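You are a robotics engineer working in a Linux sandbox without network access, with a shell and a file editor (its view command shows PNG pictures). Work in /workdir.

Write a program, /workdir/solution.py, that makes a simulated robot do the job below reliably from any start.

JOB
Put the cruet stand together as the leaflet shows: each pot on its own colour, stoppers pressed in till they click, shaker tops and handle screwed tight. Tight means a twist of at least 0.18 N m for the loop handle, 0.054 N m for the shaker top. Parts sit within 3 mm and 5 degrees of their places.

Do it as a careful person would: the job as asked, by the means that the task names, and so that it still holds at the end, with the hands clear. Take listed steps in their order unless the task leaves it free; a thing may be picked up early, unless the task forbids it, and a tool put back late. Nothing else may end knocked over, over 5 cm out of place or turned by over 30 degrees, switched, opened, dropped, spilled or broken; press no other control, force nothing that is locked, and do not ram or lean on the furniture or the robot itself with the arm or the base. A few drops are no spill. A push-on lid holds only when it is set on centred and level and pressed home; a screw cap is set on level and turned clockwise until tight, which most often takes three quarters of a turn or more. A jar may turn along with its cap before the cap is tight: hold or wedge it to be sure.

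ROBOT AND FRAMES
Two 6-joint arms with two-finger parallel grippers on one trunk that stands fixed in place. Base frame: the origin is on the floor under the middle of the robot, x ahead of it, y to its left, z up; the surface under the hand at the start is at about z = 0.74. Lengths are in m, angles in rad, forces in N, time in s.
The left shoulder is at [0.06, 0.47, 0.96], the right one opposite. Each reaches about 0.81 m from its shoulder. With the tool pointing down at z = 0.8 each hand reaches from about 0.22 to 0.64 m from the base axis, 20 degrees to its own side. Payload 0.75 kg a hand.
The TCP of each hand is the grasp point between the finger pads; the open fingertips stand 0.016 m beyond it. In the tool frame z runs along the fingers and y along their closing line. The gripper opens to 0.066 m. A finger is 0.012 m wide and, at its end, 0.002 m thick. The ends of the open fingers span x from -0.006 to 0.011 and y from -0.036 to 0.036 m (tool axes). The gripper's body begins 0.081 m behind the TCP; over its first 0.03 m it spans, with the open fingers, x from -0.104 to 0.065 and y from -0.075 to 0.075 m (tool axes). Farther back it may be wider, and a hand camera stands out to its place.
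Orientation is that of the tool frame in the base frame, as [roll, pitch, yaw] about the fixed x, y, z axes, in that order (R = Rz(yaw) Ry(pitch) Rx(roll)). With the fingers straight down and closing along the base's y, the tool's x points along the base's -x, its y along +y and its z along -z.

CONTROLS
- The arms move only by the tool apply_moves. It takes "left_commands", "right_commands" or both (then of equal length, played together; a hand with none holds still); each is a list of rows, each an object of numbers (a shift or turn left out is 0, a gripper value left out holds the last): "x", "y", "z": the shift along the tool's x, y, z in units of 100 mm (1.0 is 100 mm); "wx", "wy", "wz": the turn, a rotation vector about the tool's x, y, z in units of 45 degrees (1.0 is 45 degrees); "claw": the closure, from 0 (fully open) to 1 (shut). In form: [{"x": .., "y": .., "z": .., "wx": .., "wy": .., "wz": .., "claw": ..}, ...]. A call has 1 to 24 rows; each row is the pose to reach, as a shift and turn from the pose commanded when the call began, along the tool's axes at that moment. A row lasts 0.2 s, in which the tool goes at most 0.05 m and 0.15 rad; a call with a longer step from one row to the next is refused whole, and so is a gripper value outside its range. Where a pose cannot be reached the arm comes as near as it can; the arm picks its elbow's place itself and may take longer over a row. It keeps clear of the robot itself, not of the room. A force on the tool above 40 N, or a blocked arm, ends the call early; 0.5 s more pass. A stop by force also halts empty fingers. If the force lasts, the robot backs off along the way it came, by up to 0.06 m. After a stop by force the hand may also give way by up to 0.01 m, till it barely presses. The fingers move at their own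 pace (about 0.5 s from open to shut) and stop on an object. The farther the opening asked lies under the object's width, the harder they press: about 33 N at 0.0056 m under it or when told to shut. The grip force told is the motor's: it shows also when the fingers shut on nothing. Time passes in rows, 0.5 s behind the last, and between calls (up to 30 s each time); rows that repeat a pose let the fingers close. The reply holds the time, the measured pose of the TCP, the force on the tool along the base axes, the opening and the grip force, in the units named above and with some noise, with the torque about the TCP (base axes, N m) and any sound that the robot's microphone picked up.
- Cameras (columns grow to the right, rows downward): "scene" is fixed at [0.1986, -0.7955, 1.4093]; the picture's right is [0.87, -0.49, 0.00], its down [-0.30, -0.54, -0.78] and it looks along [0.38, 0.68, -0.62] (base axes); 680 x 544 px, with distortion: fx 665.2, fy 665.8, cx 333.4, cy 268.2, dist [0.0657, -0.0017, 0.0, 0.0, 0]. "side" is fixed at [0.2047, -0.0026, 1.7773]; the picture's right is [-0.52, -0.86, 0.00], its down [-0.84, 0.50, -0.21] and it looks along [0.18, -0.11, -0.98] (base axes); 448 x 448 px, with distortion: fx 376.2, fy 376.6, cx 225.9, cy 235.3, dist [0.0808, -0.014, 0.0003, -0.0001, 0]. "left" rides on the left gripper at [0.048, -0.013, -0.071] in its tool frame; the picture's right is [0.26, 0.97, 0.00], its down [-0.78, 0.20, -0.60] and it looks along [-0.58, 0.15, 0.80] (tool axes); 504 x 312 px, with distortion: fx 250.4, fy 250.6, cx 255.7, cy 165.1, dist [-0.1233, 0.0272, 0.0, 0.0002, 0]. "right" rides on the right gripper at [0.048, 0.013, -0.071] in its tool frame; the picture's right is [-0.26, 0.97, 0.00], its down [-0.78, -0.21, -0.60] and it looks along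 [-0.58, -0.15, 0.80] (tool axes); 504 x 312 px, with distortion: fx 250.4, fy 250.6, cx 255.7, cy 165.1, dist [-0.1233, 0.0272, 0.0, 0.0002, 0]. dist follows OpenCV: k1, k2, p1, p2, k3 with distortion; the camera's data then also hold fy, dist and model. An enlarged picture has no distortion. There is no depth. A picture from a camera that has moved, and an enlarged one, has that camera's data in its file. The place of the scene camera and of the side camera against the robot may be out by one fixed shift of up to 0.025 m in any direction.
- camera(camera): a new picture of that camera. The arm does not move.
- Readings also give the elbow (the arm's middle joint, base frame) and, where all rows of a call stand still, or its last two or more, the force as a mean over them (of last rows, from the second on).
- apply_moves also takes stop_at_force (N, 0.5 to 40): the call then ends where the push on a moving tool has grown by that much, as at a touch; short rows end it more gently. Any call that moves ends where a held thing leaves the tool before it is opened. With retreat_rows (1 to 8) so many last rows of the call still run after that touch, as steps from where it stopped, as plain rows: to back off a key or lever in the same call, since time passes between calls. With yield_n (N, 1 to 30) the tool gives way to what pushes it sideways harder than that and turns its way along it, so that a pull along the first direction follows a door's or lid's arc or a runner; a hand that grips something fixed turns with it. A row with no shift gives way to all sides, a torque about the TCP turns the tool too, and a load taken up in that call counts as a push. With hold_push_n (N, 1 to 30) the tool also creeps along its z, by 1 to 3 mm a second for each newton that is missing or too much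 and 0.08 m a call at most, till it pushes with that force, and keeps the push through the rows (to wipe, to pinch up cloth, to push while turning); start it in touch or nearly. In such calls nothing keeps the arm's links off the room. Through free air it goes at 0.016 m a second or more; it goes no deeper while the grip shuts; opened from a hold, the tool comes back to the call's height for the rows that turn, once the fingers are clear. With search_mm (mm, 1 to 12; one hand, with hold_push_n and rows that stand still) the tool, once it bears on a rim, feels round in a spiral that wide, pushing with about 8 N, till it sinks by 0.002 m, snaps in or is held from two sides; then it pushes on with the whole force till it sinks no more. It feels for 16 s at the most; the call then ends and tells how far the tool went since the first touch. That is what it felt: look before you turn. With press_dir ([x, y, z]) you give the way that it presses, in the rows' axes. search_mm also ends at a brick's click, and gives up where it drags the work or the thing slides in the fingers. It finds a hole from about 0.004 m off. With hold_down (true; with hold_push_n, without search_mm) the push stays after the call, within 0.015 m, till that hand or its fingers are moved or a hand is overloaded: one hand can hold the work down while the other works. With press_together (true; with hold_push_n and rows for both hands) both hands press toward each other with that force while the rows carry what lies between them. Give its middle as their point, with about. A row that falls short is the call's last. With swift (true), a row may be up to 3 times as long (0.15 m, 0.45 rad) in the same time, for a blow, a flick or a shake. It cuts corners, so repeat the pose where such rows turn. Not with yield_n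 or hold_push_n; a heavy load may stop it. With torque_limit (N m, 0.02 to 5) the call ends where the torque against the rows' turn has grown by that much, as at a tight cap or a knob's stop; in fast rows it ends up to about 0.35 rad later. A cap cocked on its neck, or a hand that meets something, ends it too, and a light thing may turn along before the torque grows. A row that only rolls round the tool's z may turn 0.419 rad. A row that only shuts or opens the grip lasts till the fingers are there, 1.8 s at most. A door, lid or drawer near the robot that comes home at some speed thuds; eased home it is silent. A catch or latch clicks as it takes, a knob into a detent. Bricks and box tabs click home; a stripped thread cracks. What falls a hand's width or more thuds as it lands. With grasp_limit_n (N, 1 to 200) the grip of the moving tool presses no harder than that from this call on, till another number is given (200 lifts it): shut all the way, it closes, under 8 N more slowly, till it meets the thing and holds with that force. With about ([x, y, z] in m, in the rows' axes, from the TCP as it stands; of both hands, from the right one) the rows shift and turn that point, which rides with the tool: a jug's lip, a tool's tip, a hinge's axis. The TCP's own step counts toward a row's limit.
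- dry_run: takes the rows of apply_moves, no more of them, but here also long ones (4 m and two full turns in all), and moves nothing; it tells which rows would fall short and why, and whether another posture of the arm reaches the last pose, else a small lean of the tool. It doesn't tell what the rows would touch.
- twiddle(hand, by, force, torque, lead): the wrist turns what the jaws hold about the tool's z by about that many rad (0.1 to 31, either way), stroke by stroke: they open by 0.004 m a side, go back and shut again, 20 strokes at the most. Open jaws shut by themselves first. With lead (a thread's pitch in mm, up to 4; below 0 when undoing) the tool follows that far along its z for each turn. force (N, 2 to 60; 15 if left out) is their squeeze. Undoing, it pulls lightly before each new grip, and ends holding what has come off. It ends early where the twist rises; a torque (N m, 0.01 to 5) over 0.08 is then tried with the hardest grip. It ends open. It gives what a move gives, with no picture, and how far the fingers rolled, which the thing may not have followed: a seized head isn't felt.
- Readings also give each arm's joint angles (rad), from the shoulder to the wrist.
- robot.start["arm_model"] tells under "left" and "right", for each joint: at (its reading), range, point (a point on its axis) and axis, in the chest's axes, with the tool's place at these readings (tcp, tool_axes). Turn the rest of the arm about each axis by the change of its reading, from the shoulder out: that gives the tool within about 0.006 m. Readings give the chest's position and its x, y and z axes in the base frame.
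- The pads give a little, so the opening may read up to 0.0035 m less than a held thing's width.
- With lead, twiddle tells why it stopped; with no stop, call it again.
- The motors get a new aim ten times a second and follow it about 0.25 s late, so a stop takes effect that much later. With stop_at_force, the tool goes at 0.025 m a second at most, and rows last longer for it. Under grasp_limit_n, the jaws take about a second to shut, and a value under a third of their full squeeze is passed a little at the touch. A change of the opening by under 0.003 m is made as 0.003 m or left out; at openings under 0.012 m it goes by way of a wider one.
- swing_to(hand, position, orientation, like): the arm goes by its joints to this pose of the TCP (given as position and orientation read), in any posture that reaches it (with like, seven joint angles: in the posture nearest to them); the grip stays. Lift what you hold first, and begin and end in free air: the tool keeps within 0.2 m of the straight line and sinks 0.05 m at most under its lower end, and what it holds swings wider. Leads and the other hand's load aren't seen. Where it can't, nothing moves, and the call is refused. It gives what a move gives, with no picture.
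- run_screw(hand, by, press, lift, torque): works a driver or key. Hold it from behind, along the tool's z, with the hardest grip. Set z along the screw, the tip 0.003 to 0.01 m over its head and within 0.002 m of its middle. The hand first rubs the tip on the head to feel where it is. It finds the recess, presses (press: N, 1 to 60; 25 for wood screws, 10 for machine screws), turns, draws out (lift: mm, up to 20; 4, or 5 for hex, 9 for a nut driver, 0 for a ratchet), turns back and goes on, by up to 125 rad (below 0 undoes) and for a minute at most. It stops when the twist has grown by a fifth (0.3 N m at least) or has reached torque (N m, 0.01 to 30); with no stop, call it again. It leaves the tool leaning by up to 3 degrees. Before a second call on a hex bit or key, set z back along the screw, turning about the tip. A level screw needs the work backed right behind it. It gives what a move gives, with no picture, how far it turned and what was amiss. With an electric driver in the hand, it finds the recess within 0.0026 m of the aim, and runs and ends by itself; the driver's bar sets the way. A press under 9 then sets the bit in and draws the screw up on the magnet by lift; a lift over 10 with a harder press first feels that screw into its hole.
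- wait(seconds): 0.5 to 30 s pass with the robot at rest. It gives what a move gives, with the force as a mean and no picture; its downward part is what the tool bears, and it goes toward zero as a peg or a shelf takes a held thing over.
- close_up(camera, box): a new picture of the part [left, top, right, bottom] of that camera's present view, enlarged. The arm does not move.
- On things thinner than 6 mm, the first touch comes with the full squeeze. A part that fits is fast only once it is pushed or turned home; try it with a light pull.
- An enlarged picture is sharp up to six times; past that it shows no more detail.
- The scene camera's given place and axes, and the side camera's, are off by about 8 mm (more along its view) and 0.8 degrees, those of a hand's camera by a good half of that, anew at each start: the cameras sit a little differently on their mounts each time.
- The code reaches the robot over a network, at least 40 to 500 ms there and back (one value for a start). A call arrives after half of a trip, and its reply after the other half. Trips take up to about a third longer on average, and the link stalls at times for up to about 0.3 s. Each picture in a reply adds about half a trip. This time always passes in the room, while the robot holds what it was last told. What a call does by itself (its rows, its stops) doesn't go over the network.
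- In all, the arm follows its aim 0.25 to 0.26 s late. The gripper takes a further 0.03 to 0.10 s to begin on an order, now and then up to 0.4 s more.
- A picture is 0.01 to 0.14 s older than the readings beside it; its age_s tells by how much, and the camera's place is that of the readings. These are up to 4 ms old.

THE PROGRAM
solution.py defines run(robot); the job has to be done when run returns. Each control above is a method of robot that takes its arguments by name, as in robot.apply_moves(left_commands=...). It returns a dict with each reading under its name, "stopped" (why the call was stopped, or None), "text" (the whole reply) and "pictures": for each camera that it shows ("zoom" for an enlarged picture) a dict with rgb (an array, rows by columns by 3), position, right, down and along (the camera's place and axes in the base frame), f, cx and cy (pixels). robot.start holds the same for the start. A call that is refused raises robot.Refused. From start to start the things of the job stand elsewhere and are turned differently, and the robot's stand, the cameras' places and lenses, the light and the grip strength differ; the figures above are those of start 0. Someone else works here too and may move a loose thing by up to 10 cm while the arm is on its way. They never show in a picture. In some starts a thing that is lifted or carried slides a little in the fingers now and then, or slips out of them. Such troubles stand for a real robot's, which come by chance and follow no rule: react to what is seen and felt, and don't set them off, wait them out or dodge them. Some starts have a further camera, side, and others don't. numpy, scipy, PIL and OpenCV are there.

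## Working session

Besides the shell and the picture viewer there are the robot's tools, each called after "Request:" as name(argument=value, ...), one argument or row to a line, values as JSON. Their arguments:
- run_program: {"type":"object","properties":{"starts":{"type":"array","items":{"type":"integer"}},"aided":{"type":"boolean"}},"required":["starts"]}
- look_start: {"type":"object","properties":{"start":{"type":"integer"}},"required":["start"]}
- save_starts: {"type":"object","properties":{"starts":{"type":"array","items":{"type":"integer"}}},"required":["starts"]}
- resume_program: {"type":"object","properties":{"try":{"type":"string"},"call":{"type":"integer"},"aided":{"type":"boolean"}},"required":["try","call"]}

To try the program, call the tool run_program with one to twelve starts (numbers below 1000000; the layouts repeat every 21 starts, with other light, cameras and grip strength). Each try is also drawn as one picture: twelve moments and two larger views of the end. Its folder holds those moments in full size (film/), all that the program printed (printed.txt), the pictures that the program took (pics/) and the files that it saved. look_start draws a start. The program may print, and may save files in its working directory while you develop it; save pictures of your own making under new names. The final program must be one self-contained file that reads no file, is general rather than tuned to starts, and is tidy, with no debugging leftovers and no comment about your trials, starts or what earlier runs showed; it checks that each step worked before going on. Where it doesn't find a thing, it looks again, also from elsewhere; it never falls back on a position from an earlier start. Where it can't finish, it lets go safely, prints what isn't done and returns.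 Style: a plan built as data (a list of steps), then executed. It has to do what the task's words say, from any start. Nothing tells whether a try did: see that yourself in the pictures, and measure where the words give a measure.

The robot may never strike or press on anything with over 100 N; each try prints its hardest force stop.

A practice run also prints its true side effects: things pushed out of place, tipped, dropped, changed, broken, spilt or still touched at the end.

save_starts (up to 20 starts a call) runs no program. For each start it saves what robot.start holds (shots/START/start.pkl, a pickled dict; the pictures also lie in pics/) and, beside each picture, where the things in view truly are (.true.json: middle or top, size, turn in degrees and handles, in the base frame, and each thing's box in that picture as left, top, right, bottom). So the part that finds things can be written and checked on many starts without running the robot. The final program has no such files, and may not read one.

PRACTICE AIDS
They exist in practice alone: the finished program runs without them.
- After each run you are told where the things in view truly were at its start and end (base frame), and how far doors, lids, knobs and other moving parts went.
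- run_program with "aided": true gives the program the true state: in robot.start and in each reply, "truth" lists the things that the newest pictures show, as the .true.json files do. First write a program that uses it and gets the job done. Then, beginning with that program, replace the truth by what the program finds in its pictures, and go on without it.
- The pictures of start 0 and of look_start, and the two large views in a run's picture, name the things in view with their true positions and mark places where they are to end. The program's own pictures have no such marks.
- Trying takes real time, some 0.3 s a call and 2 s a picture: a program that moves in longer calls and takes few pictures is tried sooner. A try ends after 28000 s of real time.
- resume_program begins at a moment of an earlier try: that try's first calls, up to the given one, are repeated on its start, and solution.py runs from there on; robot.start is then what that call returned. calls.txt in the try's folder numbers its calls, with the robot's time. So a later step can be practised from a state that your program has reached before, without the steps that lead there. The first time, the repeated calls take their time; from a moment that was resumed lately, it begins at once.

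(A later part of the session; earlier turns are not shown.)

View /workdir/tmp/m.png

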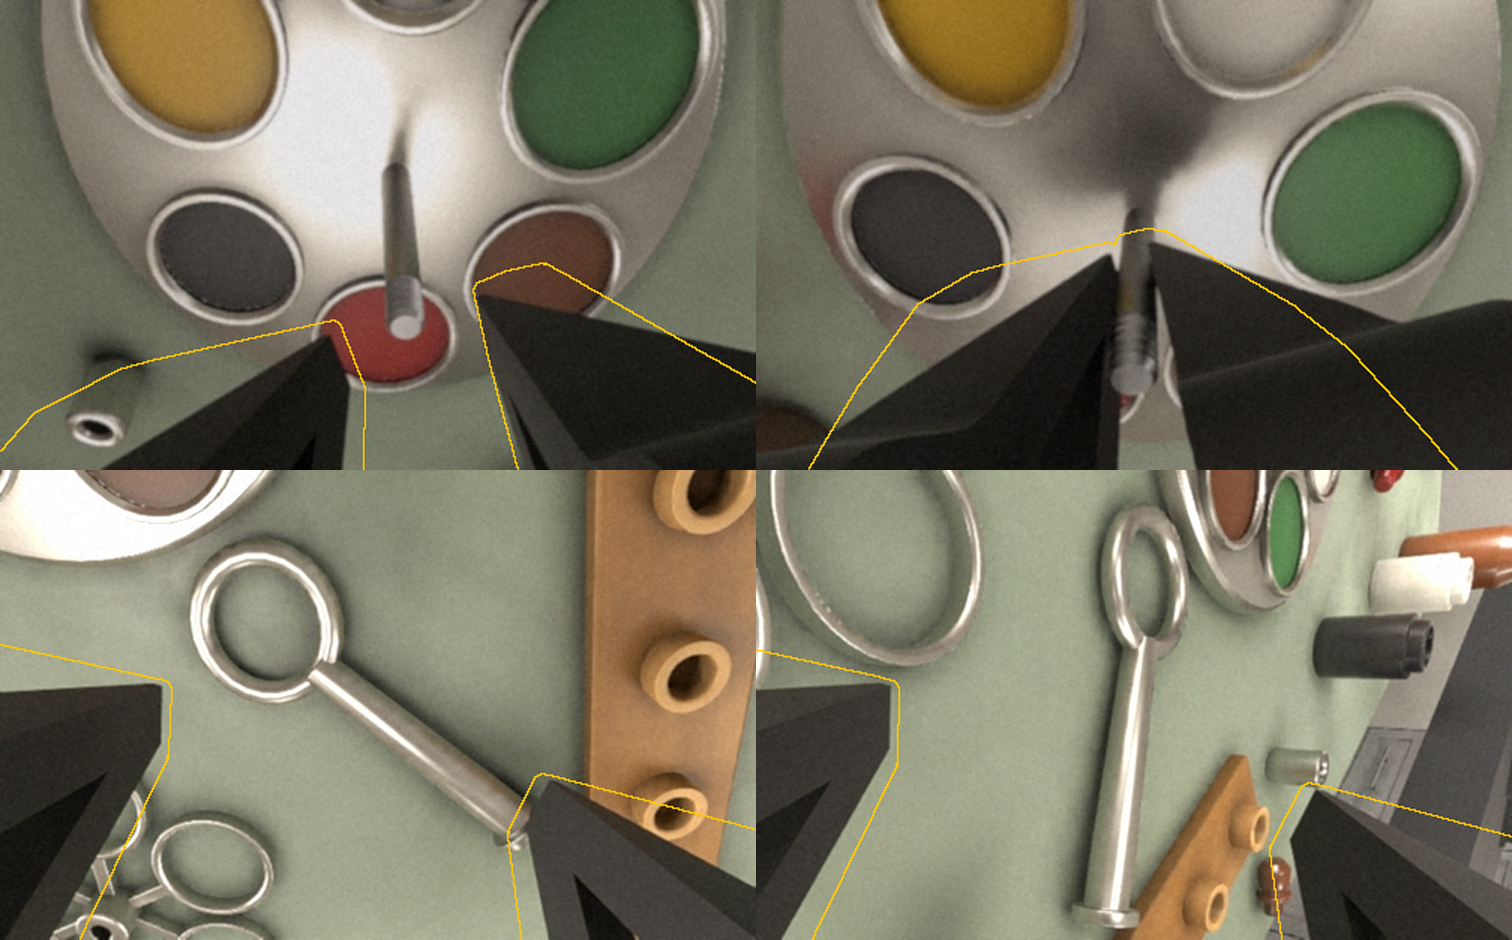

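```bash
cd /workdir; wc -l src/* dev/*; ls runs
```

```text
      0 src/__pycache__
    117 src/a_math.py
    132 src/b_arm.py
    178 src/c_shape.py
    252 src/d_view.py
    110 src/e_plan.py
     75 src/f_bench.py
    123 src/g_hands.py
      0 dev/DIM.json
      0 dev/G.json
      0 dev/__pycache__
     17 dev/arm.py
     39 dev/base.py
     22 dev/cal1.py
     27 dev/cal2.py
     11 dev/cal3.py
      8 dev/calls.py
     29 dev/dim.py
     27 dev/dim2.py
     32 dev/dv.py
     96 dev/eng.py
     48 dev/fitgeo.py
     23 dev/fits.py
     62 dev/geo.py
     43 dev/handcal.py
     70 dev/hc2.py
     41 dev/kin.py
     14 dev/lay.py
     12 dev/mont.py
     31 dev/rec.py
      5 dev/t0.py
      8 dev/t1.py
     15 dev/t2.py
      3 dev/v1.py
      6 dev/view.py
     77 dev/xp.py
   1753 total
003_start0
004_start2
004_start23
004_start5
005_start2
005_start20
005_start3
005_start7
006_start18
006_start2
006_start5
007_start1
007_start11
008_start0
009_start21
009_start22
009_start23
009_start24
009_start25
009_start26
009_start27
009_start28
009_start29
009_start30
009_start31
010_start32
010_start33
010_start34
010_start35
010_start36
010_start37
010_start38
010_start39
010_start40
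010_start41
011_start42
011_start45
011_start54
012_start60
012_start63wc: src/__pycache__: Is a directory
wc: dev/__pycache__: Is a directory
```

```bash
cd /workdir; cat src/a_math.py src/b_arm.py
```

```text
import copy

import cv2
import numpy as np
from scipy import ndimage
from scipy.spatial.transform import Rotation

MM = 0.001
DEG = np.pi / 180
TABLE = 0.74
EX, EY, EZ = np.eye(3)


class Trouble(Exception):
    """A step did not work out; the text says what was seen or felt."""


# ------------------------------------------------------------------ geometry

def unit(v):
    v = np.asarray(v, float)
    return v / (np.linalg.norm(v, axis=-1, keepdims=True) + 1e-12)


def wrap(angle):
    return (angle + np.pi) % (2 * np.pi) - np.pi


def pose(shift=(0, 0, 0), turn=(0, 0, 0)):
    """4 x 4 transform(s) from shift(s) and rotation vector(s)."""
    shift, turn = np.broadcast_arrays(np.asarray(shift, float), np.asarray(turn, float))
    T = np.zeros(shift.shape[:-1] + (4, 4))
    T[..., :3, :3] = Rotation.from_rotvec(np.array(turn).reshape(-1, 3)).as_matrix().reshape(T[..., :3, :3].shape)
    T[..., :3, 3] = shift
    T[..., 3, 3] = 1
    return T


def spin(axis, angle):
    return pose(turn=np.asarray(angle, float)[..., None] * axis)


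def nudge(six):
    return pose(six[..., :3], six[..., 3:])


def gap_between(A, B):
    """Shift and rotation vector that lead from A to B, in A's axes."""
    D = np.linalg.inv(A) @ B
    turn = Rotation.from_matrix(D[..., :3, :3].reshape(-1, 3, 3)).as_rotvec()
    return np.concatenate([D[..., :3, 3], turn.reshape(D.shape[:-2] + (3,))], -1)


def carry(T, points):
    return points @ np.swapaxes(T[..., :3, :3], -1, -2) + T[..., None, :3, 3]


def raised(T, height):
    return pose(np.asarray(height, float)[..., None] * EZ) @ T


def heading(v):
    return np.arctan2(v[..., 1], v[..., 0])


def lean(T):
    return np.arccos(np.clip(T[..., 2, 2], -1, 1))


def tool_pose(point, azimuth, tilt=0.0, roll=0.0):
    """Fingers down, swung by tilt toward azimuth; with no roll the camera is on the trailing side."""
    return pose(point) @ spin(EZ, azimuth) @ spin(EY, np.pi - np.asarray(tilt)) @ spin(EZ, roll)


# ---------------------------------------------------------------- kinematics

SHOULDER = {'left': np.array([0.06, 0.47, 0.96]), 'right': np.array([0.06, -0.47, 0.96])}
JOINT_SIGN = {'left': np.array([-1, 1, 1, -1, 1, -1]), 'right': np.ones(6)}
UPPER_ARM, ELBOW_CRANK, FOREARM, HAND = 0.30585, 0.19595, 0.3, 0.1997
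JOINT_LOW = np.array([-2.0, -1.6, 0.2, -2.8, -1.7, -2.82])
JOINT_HIGH = np.array([2.0, 1.17, 2.55, 2.8, 2.05, 2.82])


def forward(shoulder, q):
    """Tool pose, and each joint's axis and a point on it."""
    q = np.asarray(q, float)
    waist = pose(shoulder, q[..., :1] * EZ)
    upper = waist @ spin(EY, q[..., 1] + ELBOW_CRANK)
    elbow = upper @ pose(UPPER_ARM * EZ, (q[..., 2:3] - ELBOW_CRANK) * EY)
    forearm = elbow @ pose(FOREARM * EZ, q[..., 3:4] * EZ)
    wrist = forearm @ spin(EY, q[..., 4])
    tool = wrist @ pose(HAND * EZ, q[..., 5:] * EZ)
    links = (waist, 2), (upper, 1), (elbow, 1), (forearm, 2), (wrist, 1), (tool, 2)
    return tool, np.stack([T[..., :3, k] for T, k in links], -2), np.stack([T[..., :3, 3] for T, _ in links], -2)


def refine(shoulder, q, T):
    """Rounded joint readings, sharpened by the tool pose T that was read with them."""
    tool, axes, points = forward(shoulder, q)
    J = np.hstack([np.cross(axes, tool[:3, 3] - points), axes])
    miss = (gap_between(tool, T).reshape(2, 3) @ tool[:3, :3].T).ravel()
    weighted = J * np.repeat([100, 3], 3)
    return q + np.linalg.solve(weighted @ J.T + 0.5 * np.eye(6), weighted @ miss)


def inverse(shoulder, T):
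    """Joint angles with the elbow up and the wrist bent forward; the elbow reads 0 where T is too far."""
    w = T[..., :3, 3] - HAND * T[..., :3, 2] - shoulder
    cosine = ((w * w).sum(-1) - UPPER_ARM ** 2 - FOREARM ** 2) / (2 * UPPER_ARM * FOREARM)
    bend = np.arccos(np.clip(cosine, -1, 1))
    waist = heading(w)
    upper = (np.arctan2(np.hypot(w[..., 0], w[..., 1]), w[..., 2])
             - np.arctan2(FOREARM * np.sin(bend), UPPER_ARM + FOREARM * np.cos(bend)))
    M = spin(EY, -upper - bend) @ spin(EZ, -waist) @ T
    return np.stack([waist, upper - ELBOW_CRANK, np.where(cosine < 1, bend + ELBOW_CRANK, 0),
                     np.arctan2(M[..., 1, 2], M[..., 0, 2]), np.arccos(np.clip(M[..., 2, 2], -1, 1)),
                     np.arctan2(M[..., 2, 1], -M[..., 2, 0])], -1)
from a_math import *


def camera_frame(picture):
    axes = np.stack([picture['right'], picture['down'], picture['along']], 1)
    return pose(picture['position'], Rotation.from_matrix(axes).as_rotvec())


class Arm:
    """One arm, driven in true joint angles, with its sag and joint play taken out of the commands."""

    def __init__(self, robot, side):
        self.robot, self.side = robot, side
        self.errors = np.zeros(15)
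        self.slack = np.zeros(6)
        self.read(robot.start)
        self.first_picture = robot.start['pictures'][side]
        self.told_mount = np.linalg.inv(forward(SHOULDER[side], self.reading)[0]) @ camera_frame(self.first_picture)
        self.load, self.hold, self.sent = None, np.eye(4), self.reading

    def read(self, reply):
        side = self.side
        T = pose(reply[side + '_position'], Rotation.from_euler('xyz', reply[side + '_orientation']).as_rotvec())
        self.reading = refine(SHOULDER[side], np.delete(reply[side + '_joint angles'], 2) * JOINT_SIGN[side], T)
        self.gap = reply[side + '_finger_gap']
        self.force = np.array(reply[side + '_force'])
        self.reply = reply

    @property
    def offset(self):
        return self.errors[:6]

    @property
    def shoulder(self):
        return SHOULDER[self.side] + self.errors[6:9]

    @property
    def mount(self):
        return self.told_mount @ nudge(self.errors[9:])

    @property
    def q(self):
        return self.reading + self.offset

    @property
    def tool(self):
        return self.place(self.q)

    def place(self, q):
        return forward(self.shoulder, q)[0]

    def solve(self, T):
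        return inverse(self.shoulder, T)

    def aim(self, q, slack):
        """The command under which the joints come to rest at the reading q."""
        wrist, tip = np.linalg.norm(forward(np.zeros(3), q)[2][4:, :2], axis=1)
        droop = 2.16 * wrist + 0.8 * tip - 0.28
        sag = np.array([0, droop, 0.58, 0, 1.5 * (tip - wrist), 0])
        play = np.array([0.27, 0.18 + 0.48 * droop, 0.46, 0.14, 0.1, 0.22])
        return q + (play * slack - sag) * DEG

    def call(self, name, **arguments):
        reply = getattr(self.robot, name)(**arguments)
        self.read(reply)
        return reply

    def follow(self, path, step=0.04, claw=None, rest=0, pressed=False, **options):
        """Go through these joint angles; returns why the robot stopped early, if it did.

        A pressed arm is held back by something, so its command is not where its readings suggest."""
        q, slack, legs = self.sent if pressed else self.reading, self.slack, []
        last = first = self.aim(q, slack)
        for goal in np.reshape(path, (-1, 6)) - self.offset:
            slack = np.where(np.abs(goal - q) > 0.04 * DEG, np.sign(goal - q), slack)
            line = self.place(np.linspace(q, goal, 9))
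            pace = np.linalg.norm(gap_between(line[:-1], line[1:]).reshape(-1, 2, 3), axis=2).max(0) * 8
            for between in np.linspace(q, goal, int(max(pace[0] / step, pace[1] / 0.135)) + 2)[1:]:
                command = self.aim(between, slack)
                hop = np.linalg.norm(gap_between(*self.place([last, command])).reshape(2, 3), axis=1)
                legs += [(c, slack) for c in np.linspace(last, command, int(max(hop / (0.049, 0.148))) + 2)[1:]]
                last = command
            q = goal
        legs, self.sent = legs + legs[-1:] * rest, q
        while legs:
            batch, legs = legs[:24], legs[24:]
            moves = gap_between(self.place(first), self.place([c for c, _ in batch]))
            first, self.slack = batch[-1]
            stopped = self.rows(moves, claw, **options)
            if stopped:
                return stopped
        return None

    def rows(self, moves, claw=None, **options):
        scaled = np.reshape(moves, (-1, 6)) / np.repeat([0.1, np.pi / 4], 3)
        rows = [dict(zip(('x', 'y', 'z', 'wx', 'wy', 'wz'), map(float, row))) for row in scaled]
        if claw is not None:
            rows = [dict(row, claw=float(claw)) for row in rows]
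        return self.call('apply_moves', **{self.side + '_commands': rows}, **options)['stopped']

    def line(self, goal, step=0.02, **options):
        """Straight to this pose of the tool."""
        start = self.place(self.sent + self.offset) if options.get('pressed') else self.tool
        way = gap_between(start, goal)
        count = int(max(np.linalg.norm(way[:3]) / step, np.linalg.norm(way[3:]) / 0.12)) + 1
        path = self.solve(start @ nudge(np.linspace(0, 1, count + 1)[1:, None] * way))
        return self.follow(np.unwrap(np.vstack([self.q, path]), axis=0)[1:], step * 1.2, **options)

    def settle(self, goal, point=(0, 0, 0), within=0.7 * MM, tries=4):
        """Bring a point that rides with the tool to where it would be with the tool at goal."""
        point = np.append(point, 1)
        for _ in range(tries):
            now = self.tool
            miss = ((goal - now) @ point)[:3]
            if np.linalg.norm(gap_between(now, goal)[3:]) > 1.2 * DEG:
                self.line(goal)
            elif np.linalg.norm(miss * (1, 1, 0.5)) > within:
                _, axes, points = forward(self.shoulder, self.q)
                J = np.cross(axes[:3], (now @ point)[:3] - points[:3]).T
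                change = np.linalg.solve(J.T @ J + 2e-4 * np.eye(3), J.T @ miss)
                self.follow(self.q + np.append(change, np.zeros(3)))
            else:
                break
        return ((goal - self.tool) @ point)[:3]

    def relax(self):
        """Stop pressing: bring the command back to where the arm is."""
        self.rows(gap_between(self.place(self.aim(self.sent, self.slack)), self.place(self.aim(self.reading, 0))))
        self.sent, self.slack = self.reading, np.zeros(6)

    def jaws(self, gap, **options):
        self.rows(np.zeros(6), np.clip(1 - gap / 0.066, 0, 1), **options)
```

```bash
cd /workdir; cat src/c_shape.py; cat dev/DIM.json
```

```text
from b_arm import *


# -------------------------------------------------------------------- shapes

class Shape:
    """Turned pieces, each a profile of (radius, height) in mm that runs from the foot outward and up.

    A piece is (profile, frame, creases): creases lists the corners that show as a line."""

    def __init__(self, *pieces, lines=(), solids=(), step=1.6):
        self.shiny = False
        rows, cones = [], []
        for profile, frame, creases in pieces:
            profile = np.array(profile, float)
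            run = np.diff(profile, axis=0)
            normal = unit(run[:, ::-1] * (1, -1))
            closed = np.allclose(profile[0], profile[-1])
            for i, ((r, z), (dr, dz)) in enumerate(zip(profile, run)):
                cones.append(np.r_[frame[:3, 3], frame[:3, 2], np.array([r, z, dr, dz]) * MM])
                convex = run[i - 1, 0] * dz - run[i - 1, 1] * dr > 0
                if r > 0 and (i or closed) and (convex or i in creases):
                    a = np.linspace(0, 2 * np.pi, int(2 * np.pi * r / step) + 6, endpoint=False)
                    rows.append(self.edge(frame, a, (r, z), None, normal[i - 1], normal[i], 0, i in creases))
                if normal[i, 0] > 0.05:
                    count = int(round(np.hypot(dr, dz) / step))
                    for t in (np.arange(count) + 0.5) / max(count, 1):
                        rows.append(self.edge(frame, np.arange(48) * np.pi / 24, profile[i] + t * run[i],
                                              unit(run[i]), normal[i], normal[i], np.pi / 48, False))
        for a, b in np.array(lines, float).reshape(-1, 2, 3):
            points = np.linspace(a, b, int(np.linalg.norm(b - a) / step) + 2)[1:-1] * MM
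            rows.append(np.hstack([points, np.tile(np.r_[unit(b - a), EZ, EZ, 2], (len(points), 1))]))
        rows = np.vstack(rows)
        self.points, self.tangents, self.faces = rows[:, :3], rows[:, 3:6], rows[:, 6:12].reshape(-1, 2, 3)
        self.crease, self.ruled = rows[:, 12] > 0, rows[:, 12] > 1
        self.levels = (self.faces * self.points[:, None]).sum(2)
        self.cones = np.array(cones)
        self.middle = (self.points.min(0) + self.points.max(0)) / 2
        self.radius = np.linalg.norm(self.points - self.middle, axis=1).max()
        walls = self.cones[self.cones[:, 9] > 1.1 * MM]
        self.solids = np.vstack([walls, np.reshape(solids, (-1, 10))])
        self.skin = self.points[np.unique(np.round(self.points / (self.radius / 6)), axis=0, return_index=True)[1]]

    @staticmethod
    def edge(frame, a, at, along, before, after, half, crease):
        def swept(v, angle):
            return np.stack([v[0] * np.cos(angle), v[0] * np.sin(angle), v[1] + 0 * angle], 1) @ frame[:3, :3].T
        tangent = swept((1, 0), a + np.pi / 2) if along is None else swept(along, a)
        return np.hstack([swept(at, a) * MM + frame[:3, 3], tangent, swept(before, a - half),
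                          swept(after, a + half), np.full((len(a), 1), crease)])

    def outline(self, eye, up):
        """Points and tangents of the edges that show from eye, in the shape's own frame."""
        facing = self.faces @ eye - self.levels
        front = facing > 0
        marked = (front[:, 0] != front[:, 1]) | (self.crease & front.any(1))
        if self.shiny:
            # Where polished metal mirrors the table it hardly shows; what shows is the part that mirrors the room.
            bright = front & (2 * facing * (self.faces @ up) > ((eye - self.points) @ up)[:, None])
            marked = (bright[:, 0] != bright[:, 1]) | self.ruled
        pick = np.flatnonzero(marked)
        pick = pick[np.arange(len(pick)) * 0.618034 % 1 * len(pick) < 600]
        pick = pick[~self.hides(eye, self.points[pick] + 0.15 * MM * unit(self.faces[pick].sum(1)))]
        return self.points[pick], self.tangents[pick]

    def polished(self):
        twin = copy.copy(self)
        twin.shiny = True
        return twin

    def hides(self, eye, points):
        length = np.linalg.norm(points - eye, axis=1)[:, None]
        ray = (points - eye) / length
        start, axis = eye - self.cones[:, :3], self.cones[:, 3:6]
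        r0, z0, dr, dz = self.cones[:, 6:].T
        height, climb = (start * axis).sum(1), ray @ axis.T
        u0, u1 = r0 * dz + dr * (height - z0), dr * climb
        rr, rd, dd = (start ** 2).sum(1) - height ** 2, ray @ start.T - height * climb, 1 - climb ** 2
        a, b, c = dz ** 2 * dd - u1 ** 2, dz ** 2 * rd - u0 * u1, dz ** 2 * rr - u0 ** 2
        flat = np.abs(dz) < 1e-9
        square = np.where(flat, 0, b * b - a * c)
        hit = np.zeros(len(points), bool)
        for sign in (1, -1):
            t = (sign * np.sqrt(np.abs(square)) - b) / np.where(np.abs(a) < 1e-20, 1e-20, a)
            r, z = np.sqrt(np.abs(rr + 2 * t * rd + t * t * dd)) - r0, height + t * climb - z0
            share = (r * dr + z * dz) / (dr * dr + dz * dz)
            hit |= ((square >= 0) & (t > 0) & (t < length - 0.5 * MM) & (np.abs(share - 0.5) <= 0.5)
                    & (np.abs(r * dz - z * dr) < 1e-8)).any(1)
        return hit


def piece(profile, creases=(), at=(0, 0, 0), turn=(0, 0, 0)):
    return profile, pose(np.array(at) * MM, turn), creases


def rod(start, end, radius):
    way = np.subtract(end, start)
    return np.r_[np.array(start) * MM, unit(way), radius * MM, 0, 0, np.linalg.norm(way) * MM]


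def around(index, radius=56.0):
    return radius * np.cos(index * np.pi / 3), radius * np.sin(index * np.pi / 3), 0


def finger_skin():
    """Points on a finger, in the tool frame and counted from its pad."""
    sections = np.array([(-75, -20, 22, 6, 28), (-46, -27, 30, 4, 22), (-34, -22, 30, 3, 19),
                         (-8, -11, 16, 1.5, 11), (16, -4.5, 8, 0.5, 3)])
    points = []
    for z in np.r_[-75:-8:9, -8:17:4]:
        back, front, inner, outer = (np.interp(z, sections[:, 0], column) for column in sections.T[1:])
        xs = np.linspace(back, front, 5)
        points += [(x, y, z) for x, y in zip(xs, (inner + 2.5, outer, outer, outer, inner + 2.5))] + [(back, inner, z), (front, inner, z)]
    return np.array(points) * MM


FINGER_SKIN = finger_skin()
WELLS = ('brown', 'green', 'white', 'yellow', 'black', 'red')
WELL_RADIUS = (22.2, 22.2, 19.2, 19.2, 19.2, 22.2)
DIM = dict(
    base=dict(R=86, h=11.2, c=1.5, rp=4, H=73.6, dr=0, w=1.3, zf=13.3, hr=2),
    gallery=dict(dr=0.1, w=2.6, h=7, ci=1, co=.5, rh=10.2, hh=4.7, hc=1, ch=1, sw=2.2, sh=5),
    collar=dict(r=10, c=.6, h=4.55, hc=2),
    cruet=dict(r=21, c=1.1, z1=66.5, z2=92.5, rn=10.35, cn=1.1, h=6.75, hc=1.5),
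    shaker=dict(r=18, c=1.1, z1=50.9, z2=52.5, rs=16.5, rn=14, cn=.5, h=11, hc=1, H=60.6),
    crock=dict(r=18, c=1.4, cn=.7, h=14.6, hc=1.2),
    liner=dict(r=14, c=1.1, z1=41.5, rf=17.8, cn=.7, h=10.9, hc=1.5),
    lid=dict(rs=10, z1=6.3, r=18, z2=8.5, z3=10.8, rk0=5.4, z4=13.8, rk=6.9, z5=22.7, rt=3.2),
    top=dict(r=17.9, z1=10.5, r2=15.3, z2=16.7, r3=10),
    stopper=dict(rp=6.3, c=1.5, z1=12, z2=15, rf=10.5, rw=8, cf=.7, rh=10, z3=20, z4=31, rt=6.5),
    handle=dict(rf=12, c=.7, z1=5, r1=8.5, r2=6, z2=95, rt=4.5, R=21.5, zc=117),
    rest=dict(L=100, W=26, h=10, x0=-78, x1=-26, x2=25, x3=76, rs=10.5, ri=6.7, hs=20, rp=3.7, hp=32),
)


def build(k, d):
    g = type('g', (), d)
    if k == 'base':
        return Shape(piece([(0, 0), (g.R, 0), (g.R, g.h - g.c), (g.R - g.c, g.h), (0, g.h)]),
                     piece([(g.rp, g.h), (g.rp, g.H - 1), (g.rp - 1, g.H), (0, g.H)]),
                     *[piece([(r + g.dr + g.w, g.zf + g.hr), (r + g.dr, g.zf), (0, g.zf)], (1,), around(i)) for i, r in enumerate(WELL_RADIUS)], step=2.5)
    if k == 'gallery':
        return Shape(piece([(0, 0), (g.rh, 0), (g.rh, 20 - g.ch), (g.rh - g.ch, 20), (g.hh + g.hc, 20), (g.hh, 20 - g.hc), (g.hh, 2)], (5,)),
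                     *[piece([(r, 0), (r + g.w, 0), (r + g.w, g.h - g.co), (r + g.w - g.co, g.h), (r + g.ci, g.h), (r, g.h - g.ci), (r, 0)], (), around(i)) for i, r in enumerate(np.array(WELL_RADIUS) + g.dr)], step=2.5,
                     lines=[carry(spin(EZ, i * np.pi / 3), np.array([(10, y, g.sh), (53 - r, y, g.sh)])) for i, r in enumerate(WELL_RADIUS) for y in (-g.sw, g.sw)],
                     solids=[rod((0, 0, 2.5), np.add(around(i, 36), (0, 0, 2.5)), 2.5) for i in range(6)])
    if k == 'collar':
        return Shape(piece([(0, 0), (g.r - g.c, 0), (g.r, g.c), (g.r, 30 - g.c), (g.r - g.c, 30), (g.h + g.hc, 30), (g.h, 30 - g.hc), (g.h, 2)], (3, 6)), step=1.2)
    if k == 'cruet':
        return Shape(piece([(0, 0), (g.r - g.c, 0), (g.r, g.c), (g.r, g.z1), (g.rn, g.z2), (g.rn, 108 - g.cn), (g.rn - g.cn, 108), (g.h + g.hc, 108), (g.h, 108 - g.hc), (g.h, 80)], (8,)))
    if k == 'shaker':
        return Shape(piece([(0, 0), (g.r - g.c, 0), (g.r, g.c), (g.r, g.z1), (g.rs, g.z2), (g.rn, g.z2), (g.rn, g.H - g.cn), (g.rn - g.cn, g.H), (g.h + g.hc, g.H), (g.h, g.H - g.hc), (g.h, 30)], (9,)))
    if k == 'crock':
        return Shape(piece([(0, 0), (g.r - g.c, 0), (g.r, g.c), (g.r, 52 - g.cn), (g.r - g.cn, 52), (g.h + g.hc, 52), (g.h, 52 - g.hc), (g.h, 4)], (6,)))
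    if k == 'liner':
        return Shape(piece([(0, 0), (g.r - g.c, 0), (g.r, g.c), (g.r, g.z1), (g.rf, g.z1), (g.rf, 51 - g.cn), (g.rf - g.cn, 51), (g.h + g.hc, 51), (g.h, 51 - g.hc), (g.h, 4)], (8,)))
    if k == 'lid':
        return Shape(piece([(0, 0), (g.rs, 0), (g.rs, g.z1), (g.r, g.z1), (g.r, g.z2), (g.rk0, g.z3), (g.rk, g.z4), (g.rk, g.z5), (g.rt, 27), (0, 27)]), step=1.2)
    if k == 'top':
        return Shape(piece([(0, 0), (g.r, 0), (g.r, g.z1), (g.r2, g.z2), (g.r3, 20), (0, 20)], (4,)), step=1.2)
    if k == 'stopper':
        return Shape(piece([(0, 0), (g.rp - g.c, 0), (g.rp, g.c), (g.rp, g.z1), (g.rf - g.cf, g.z1), (g.rf, g.z1 + g.cf), (g.rf, g.z2 - g.cf), (g.rf - g.cf, g.z2), (g.rw, g.z2), (g.rh, g.z3), (g.rh, g.z4), (g.rt, 35), (0, 35)]), step=1)
    if k == 'handle':
        a = np.arange(21) * np.pi / 10
        return Shape(piece([(0, 0), (g.rf - g.c, 0), (g.rf, g.c), (g.rf, g.z1 - g.c), (g.rf - g.c, g.z1), (g.r1, g.z1), (g.r2, g.z2), (0, g.z2)]),
                     piece(np.stack([g.R + g.rt * np.cos(a), g.rt * np.sin(a)], 1).round(9), (), (0, 0, g.zc), EY * np.pi / 2))
    if k == 'rest':
        c = [(g.L, g.W, g.h), (-g.L, g.W, g.h), (-g.L, -g.W, g.h), (g.L, -g.W, g.h)]
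        return Shape(*[piece([(g.rs, g.h), (g.rs, g.hs), (g.ri, g.hs), (g.ri, g.h)], (1, 2), (x, 0, 0)) for x in (g.x1, g.x2, g.x3)],
                     piece([(g.rp, g.h), (g.rp, g.hp), (0, g.hp)], (), (g.x0, 0, 0)), lines=[(c[i - 1], c[i]) for i in range(4)], step=2.5,
                     solids=[rod((-g.L, y, g.h - 4.5), (g.L, y, g.h - 4.5), 5.5) for y in np.linspace(4.5 - g.W, g.W - 4.5, 6)])


import json, os
if os.path.exists('/workdir/dev/DIM.json'):
    for k, v in json.load(open('/workdir/dev/DIM.json')).items():
        DIM[k].update({a: b for a, b in v.items() if a in DIM[k]})
SHAPES = {k: build(k, d) for k, d in DIM.items()}
{"base": {"R": 85.45, "h": 12, "c": 1, "rp": 4.03, "H": 74, "dr": 0.08, "w": 1.3, "zf": 14, "hr": 2.0}, "gallery": {"dr": 0.3, "w": 2.35, "h": 7.5, "ci": 0.58, "co": 0.2, "rh": 10.5, "hh": 4.57, "hc": 0.8, "ch": 0.8, "sw": 2.79, "sh": 7}, "collar": {"r": 10.05, "c": 0.85, "h": 4.6, "hc": 1.3}, "cruet": {"r": 21.15, "c": 0.8, "z1": 69, "z2": 91.6, "rn": 11, "cn": 0.6, "h": 7.1, "hc": 0.9}, "shaker": {"r": 18.15, "c": 1.2, "z1": 51.8, "z2": 52.6, "rs": 17.2, "rn": 14.3, "cn": 1, "h": 11.1, "hc": 0.3, "H": 61.2}, "crock": {"r": 18.15, "c": 1.01, "cn": 0.29, "h": 14.75, "hc": 0.73}, "liner": {"r": 14.1, "c": 1.26, "z1": 42, "rf": 18, "cn": 0.4, "h": 11, "hc": 1.14}, "lid": {"rs": 10.22, "z1": 6.4, "r": 18.15, "z2": 8.9, "z3": 10.98, "rk0": 5.28, "z4": 14.3, "rk": 7.11, "z5": 23.4, "rt": 3.7}, "top": {"r": 18.1, "z1": 10.15, "r2": 15.63, "z2": 16.4, "r3": 10.08}, "stopper": {"rp": 6.35, "c": 1.45, "z1": 11.08, "z2": 14.82, "rf": 10.44, "rw": 7.09, "cf": 0.71, "rh": 10.02, "z3": 20.1, "z4": 30.09, "rt": 6.2}, "handle": {"rf": 12.18, "c": 0.2, "z1": 5.01, "r1": 8.48, "r2": 6.55, "z2": 96.92, "rt": 4.42, "R": 20.95, "zc": 117.16}}
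```

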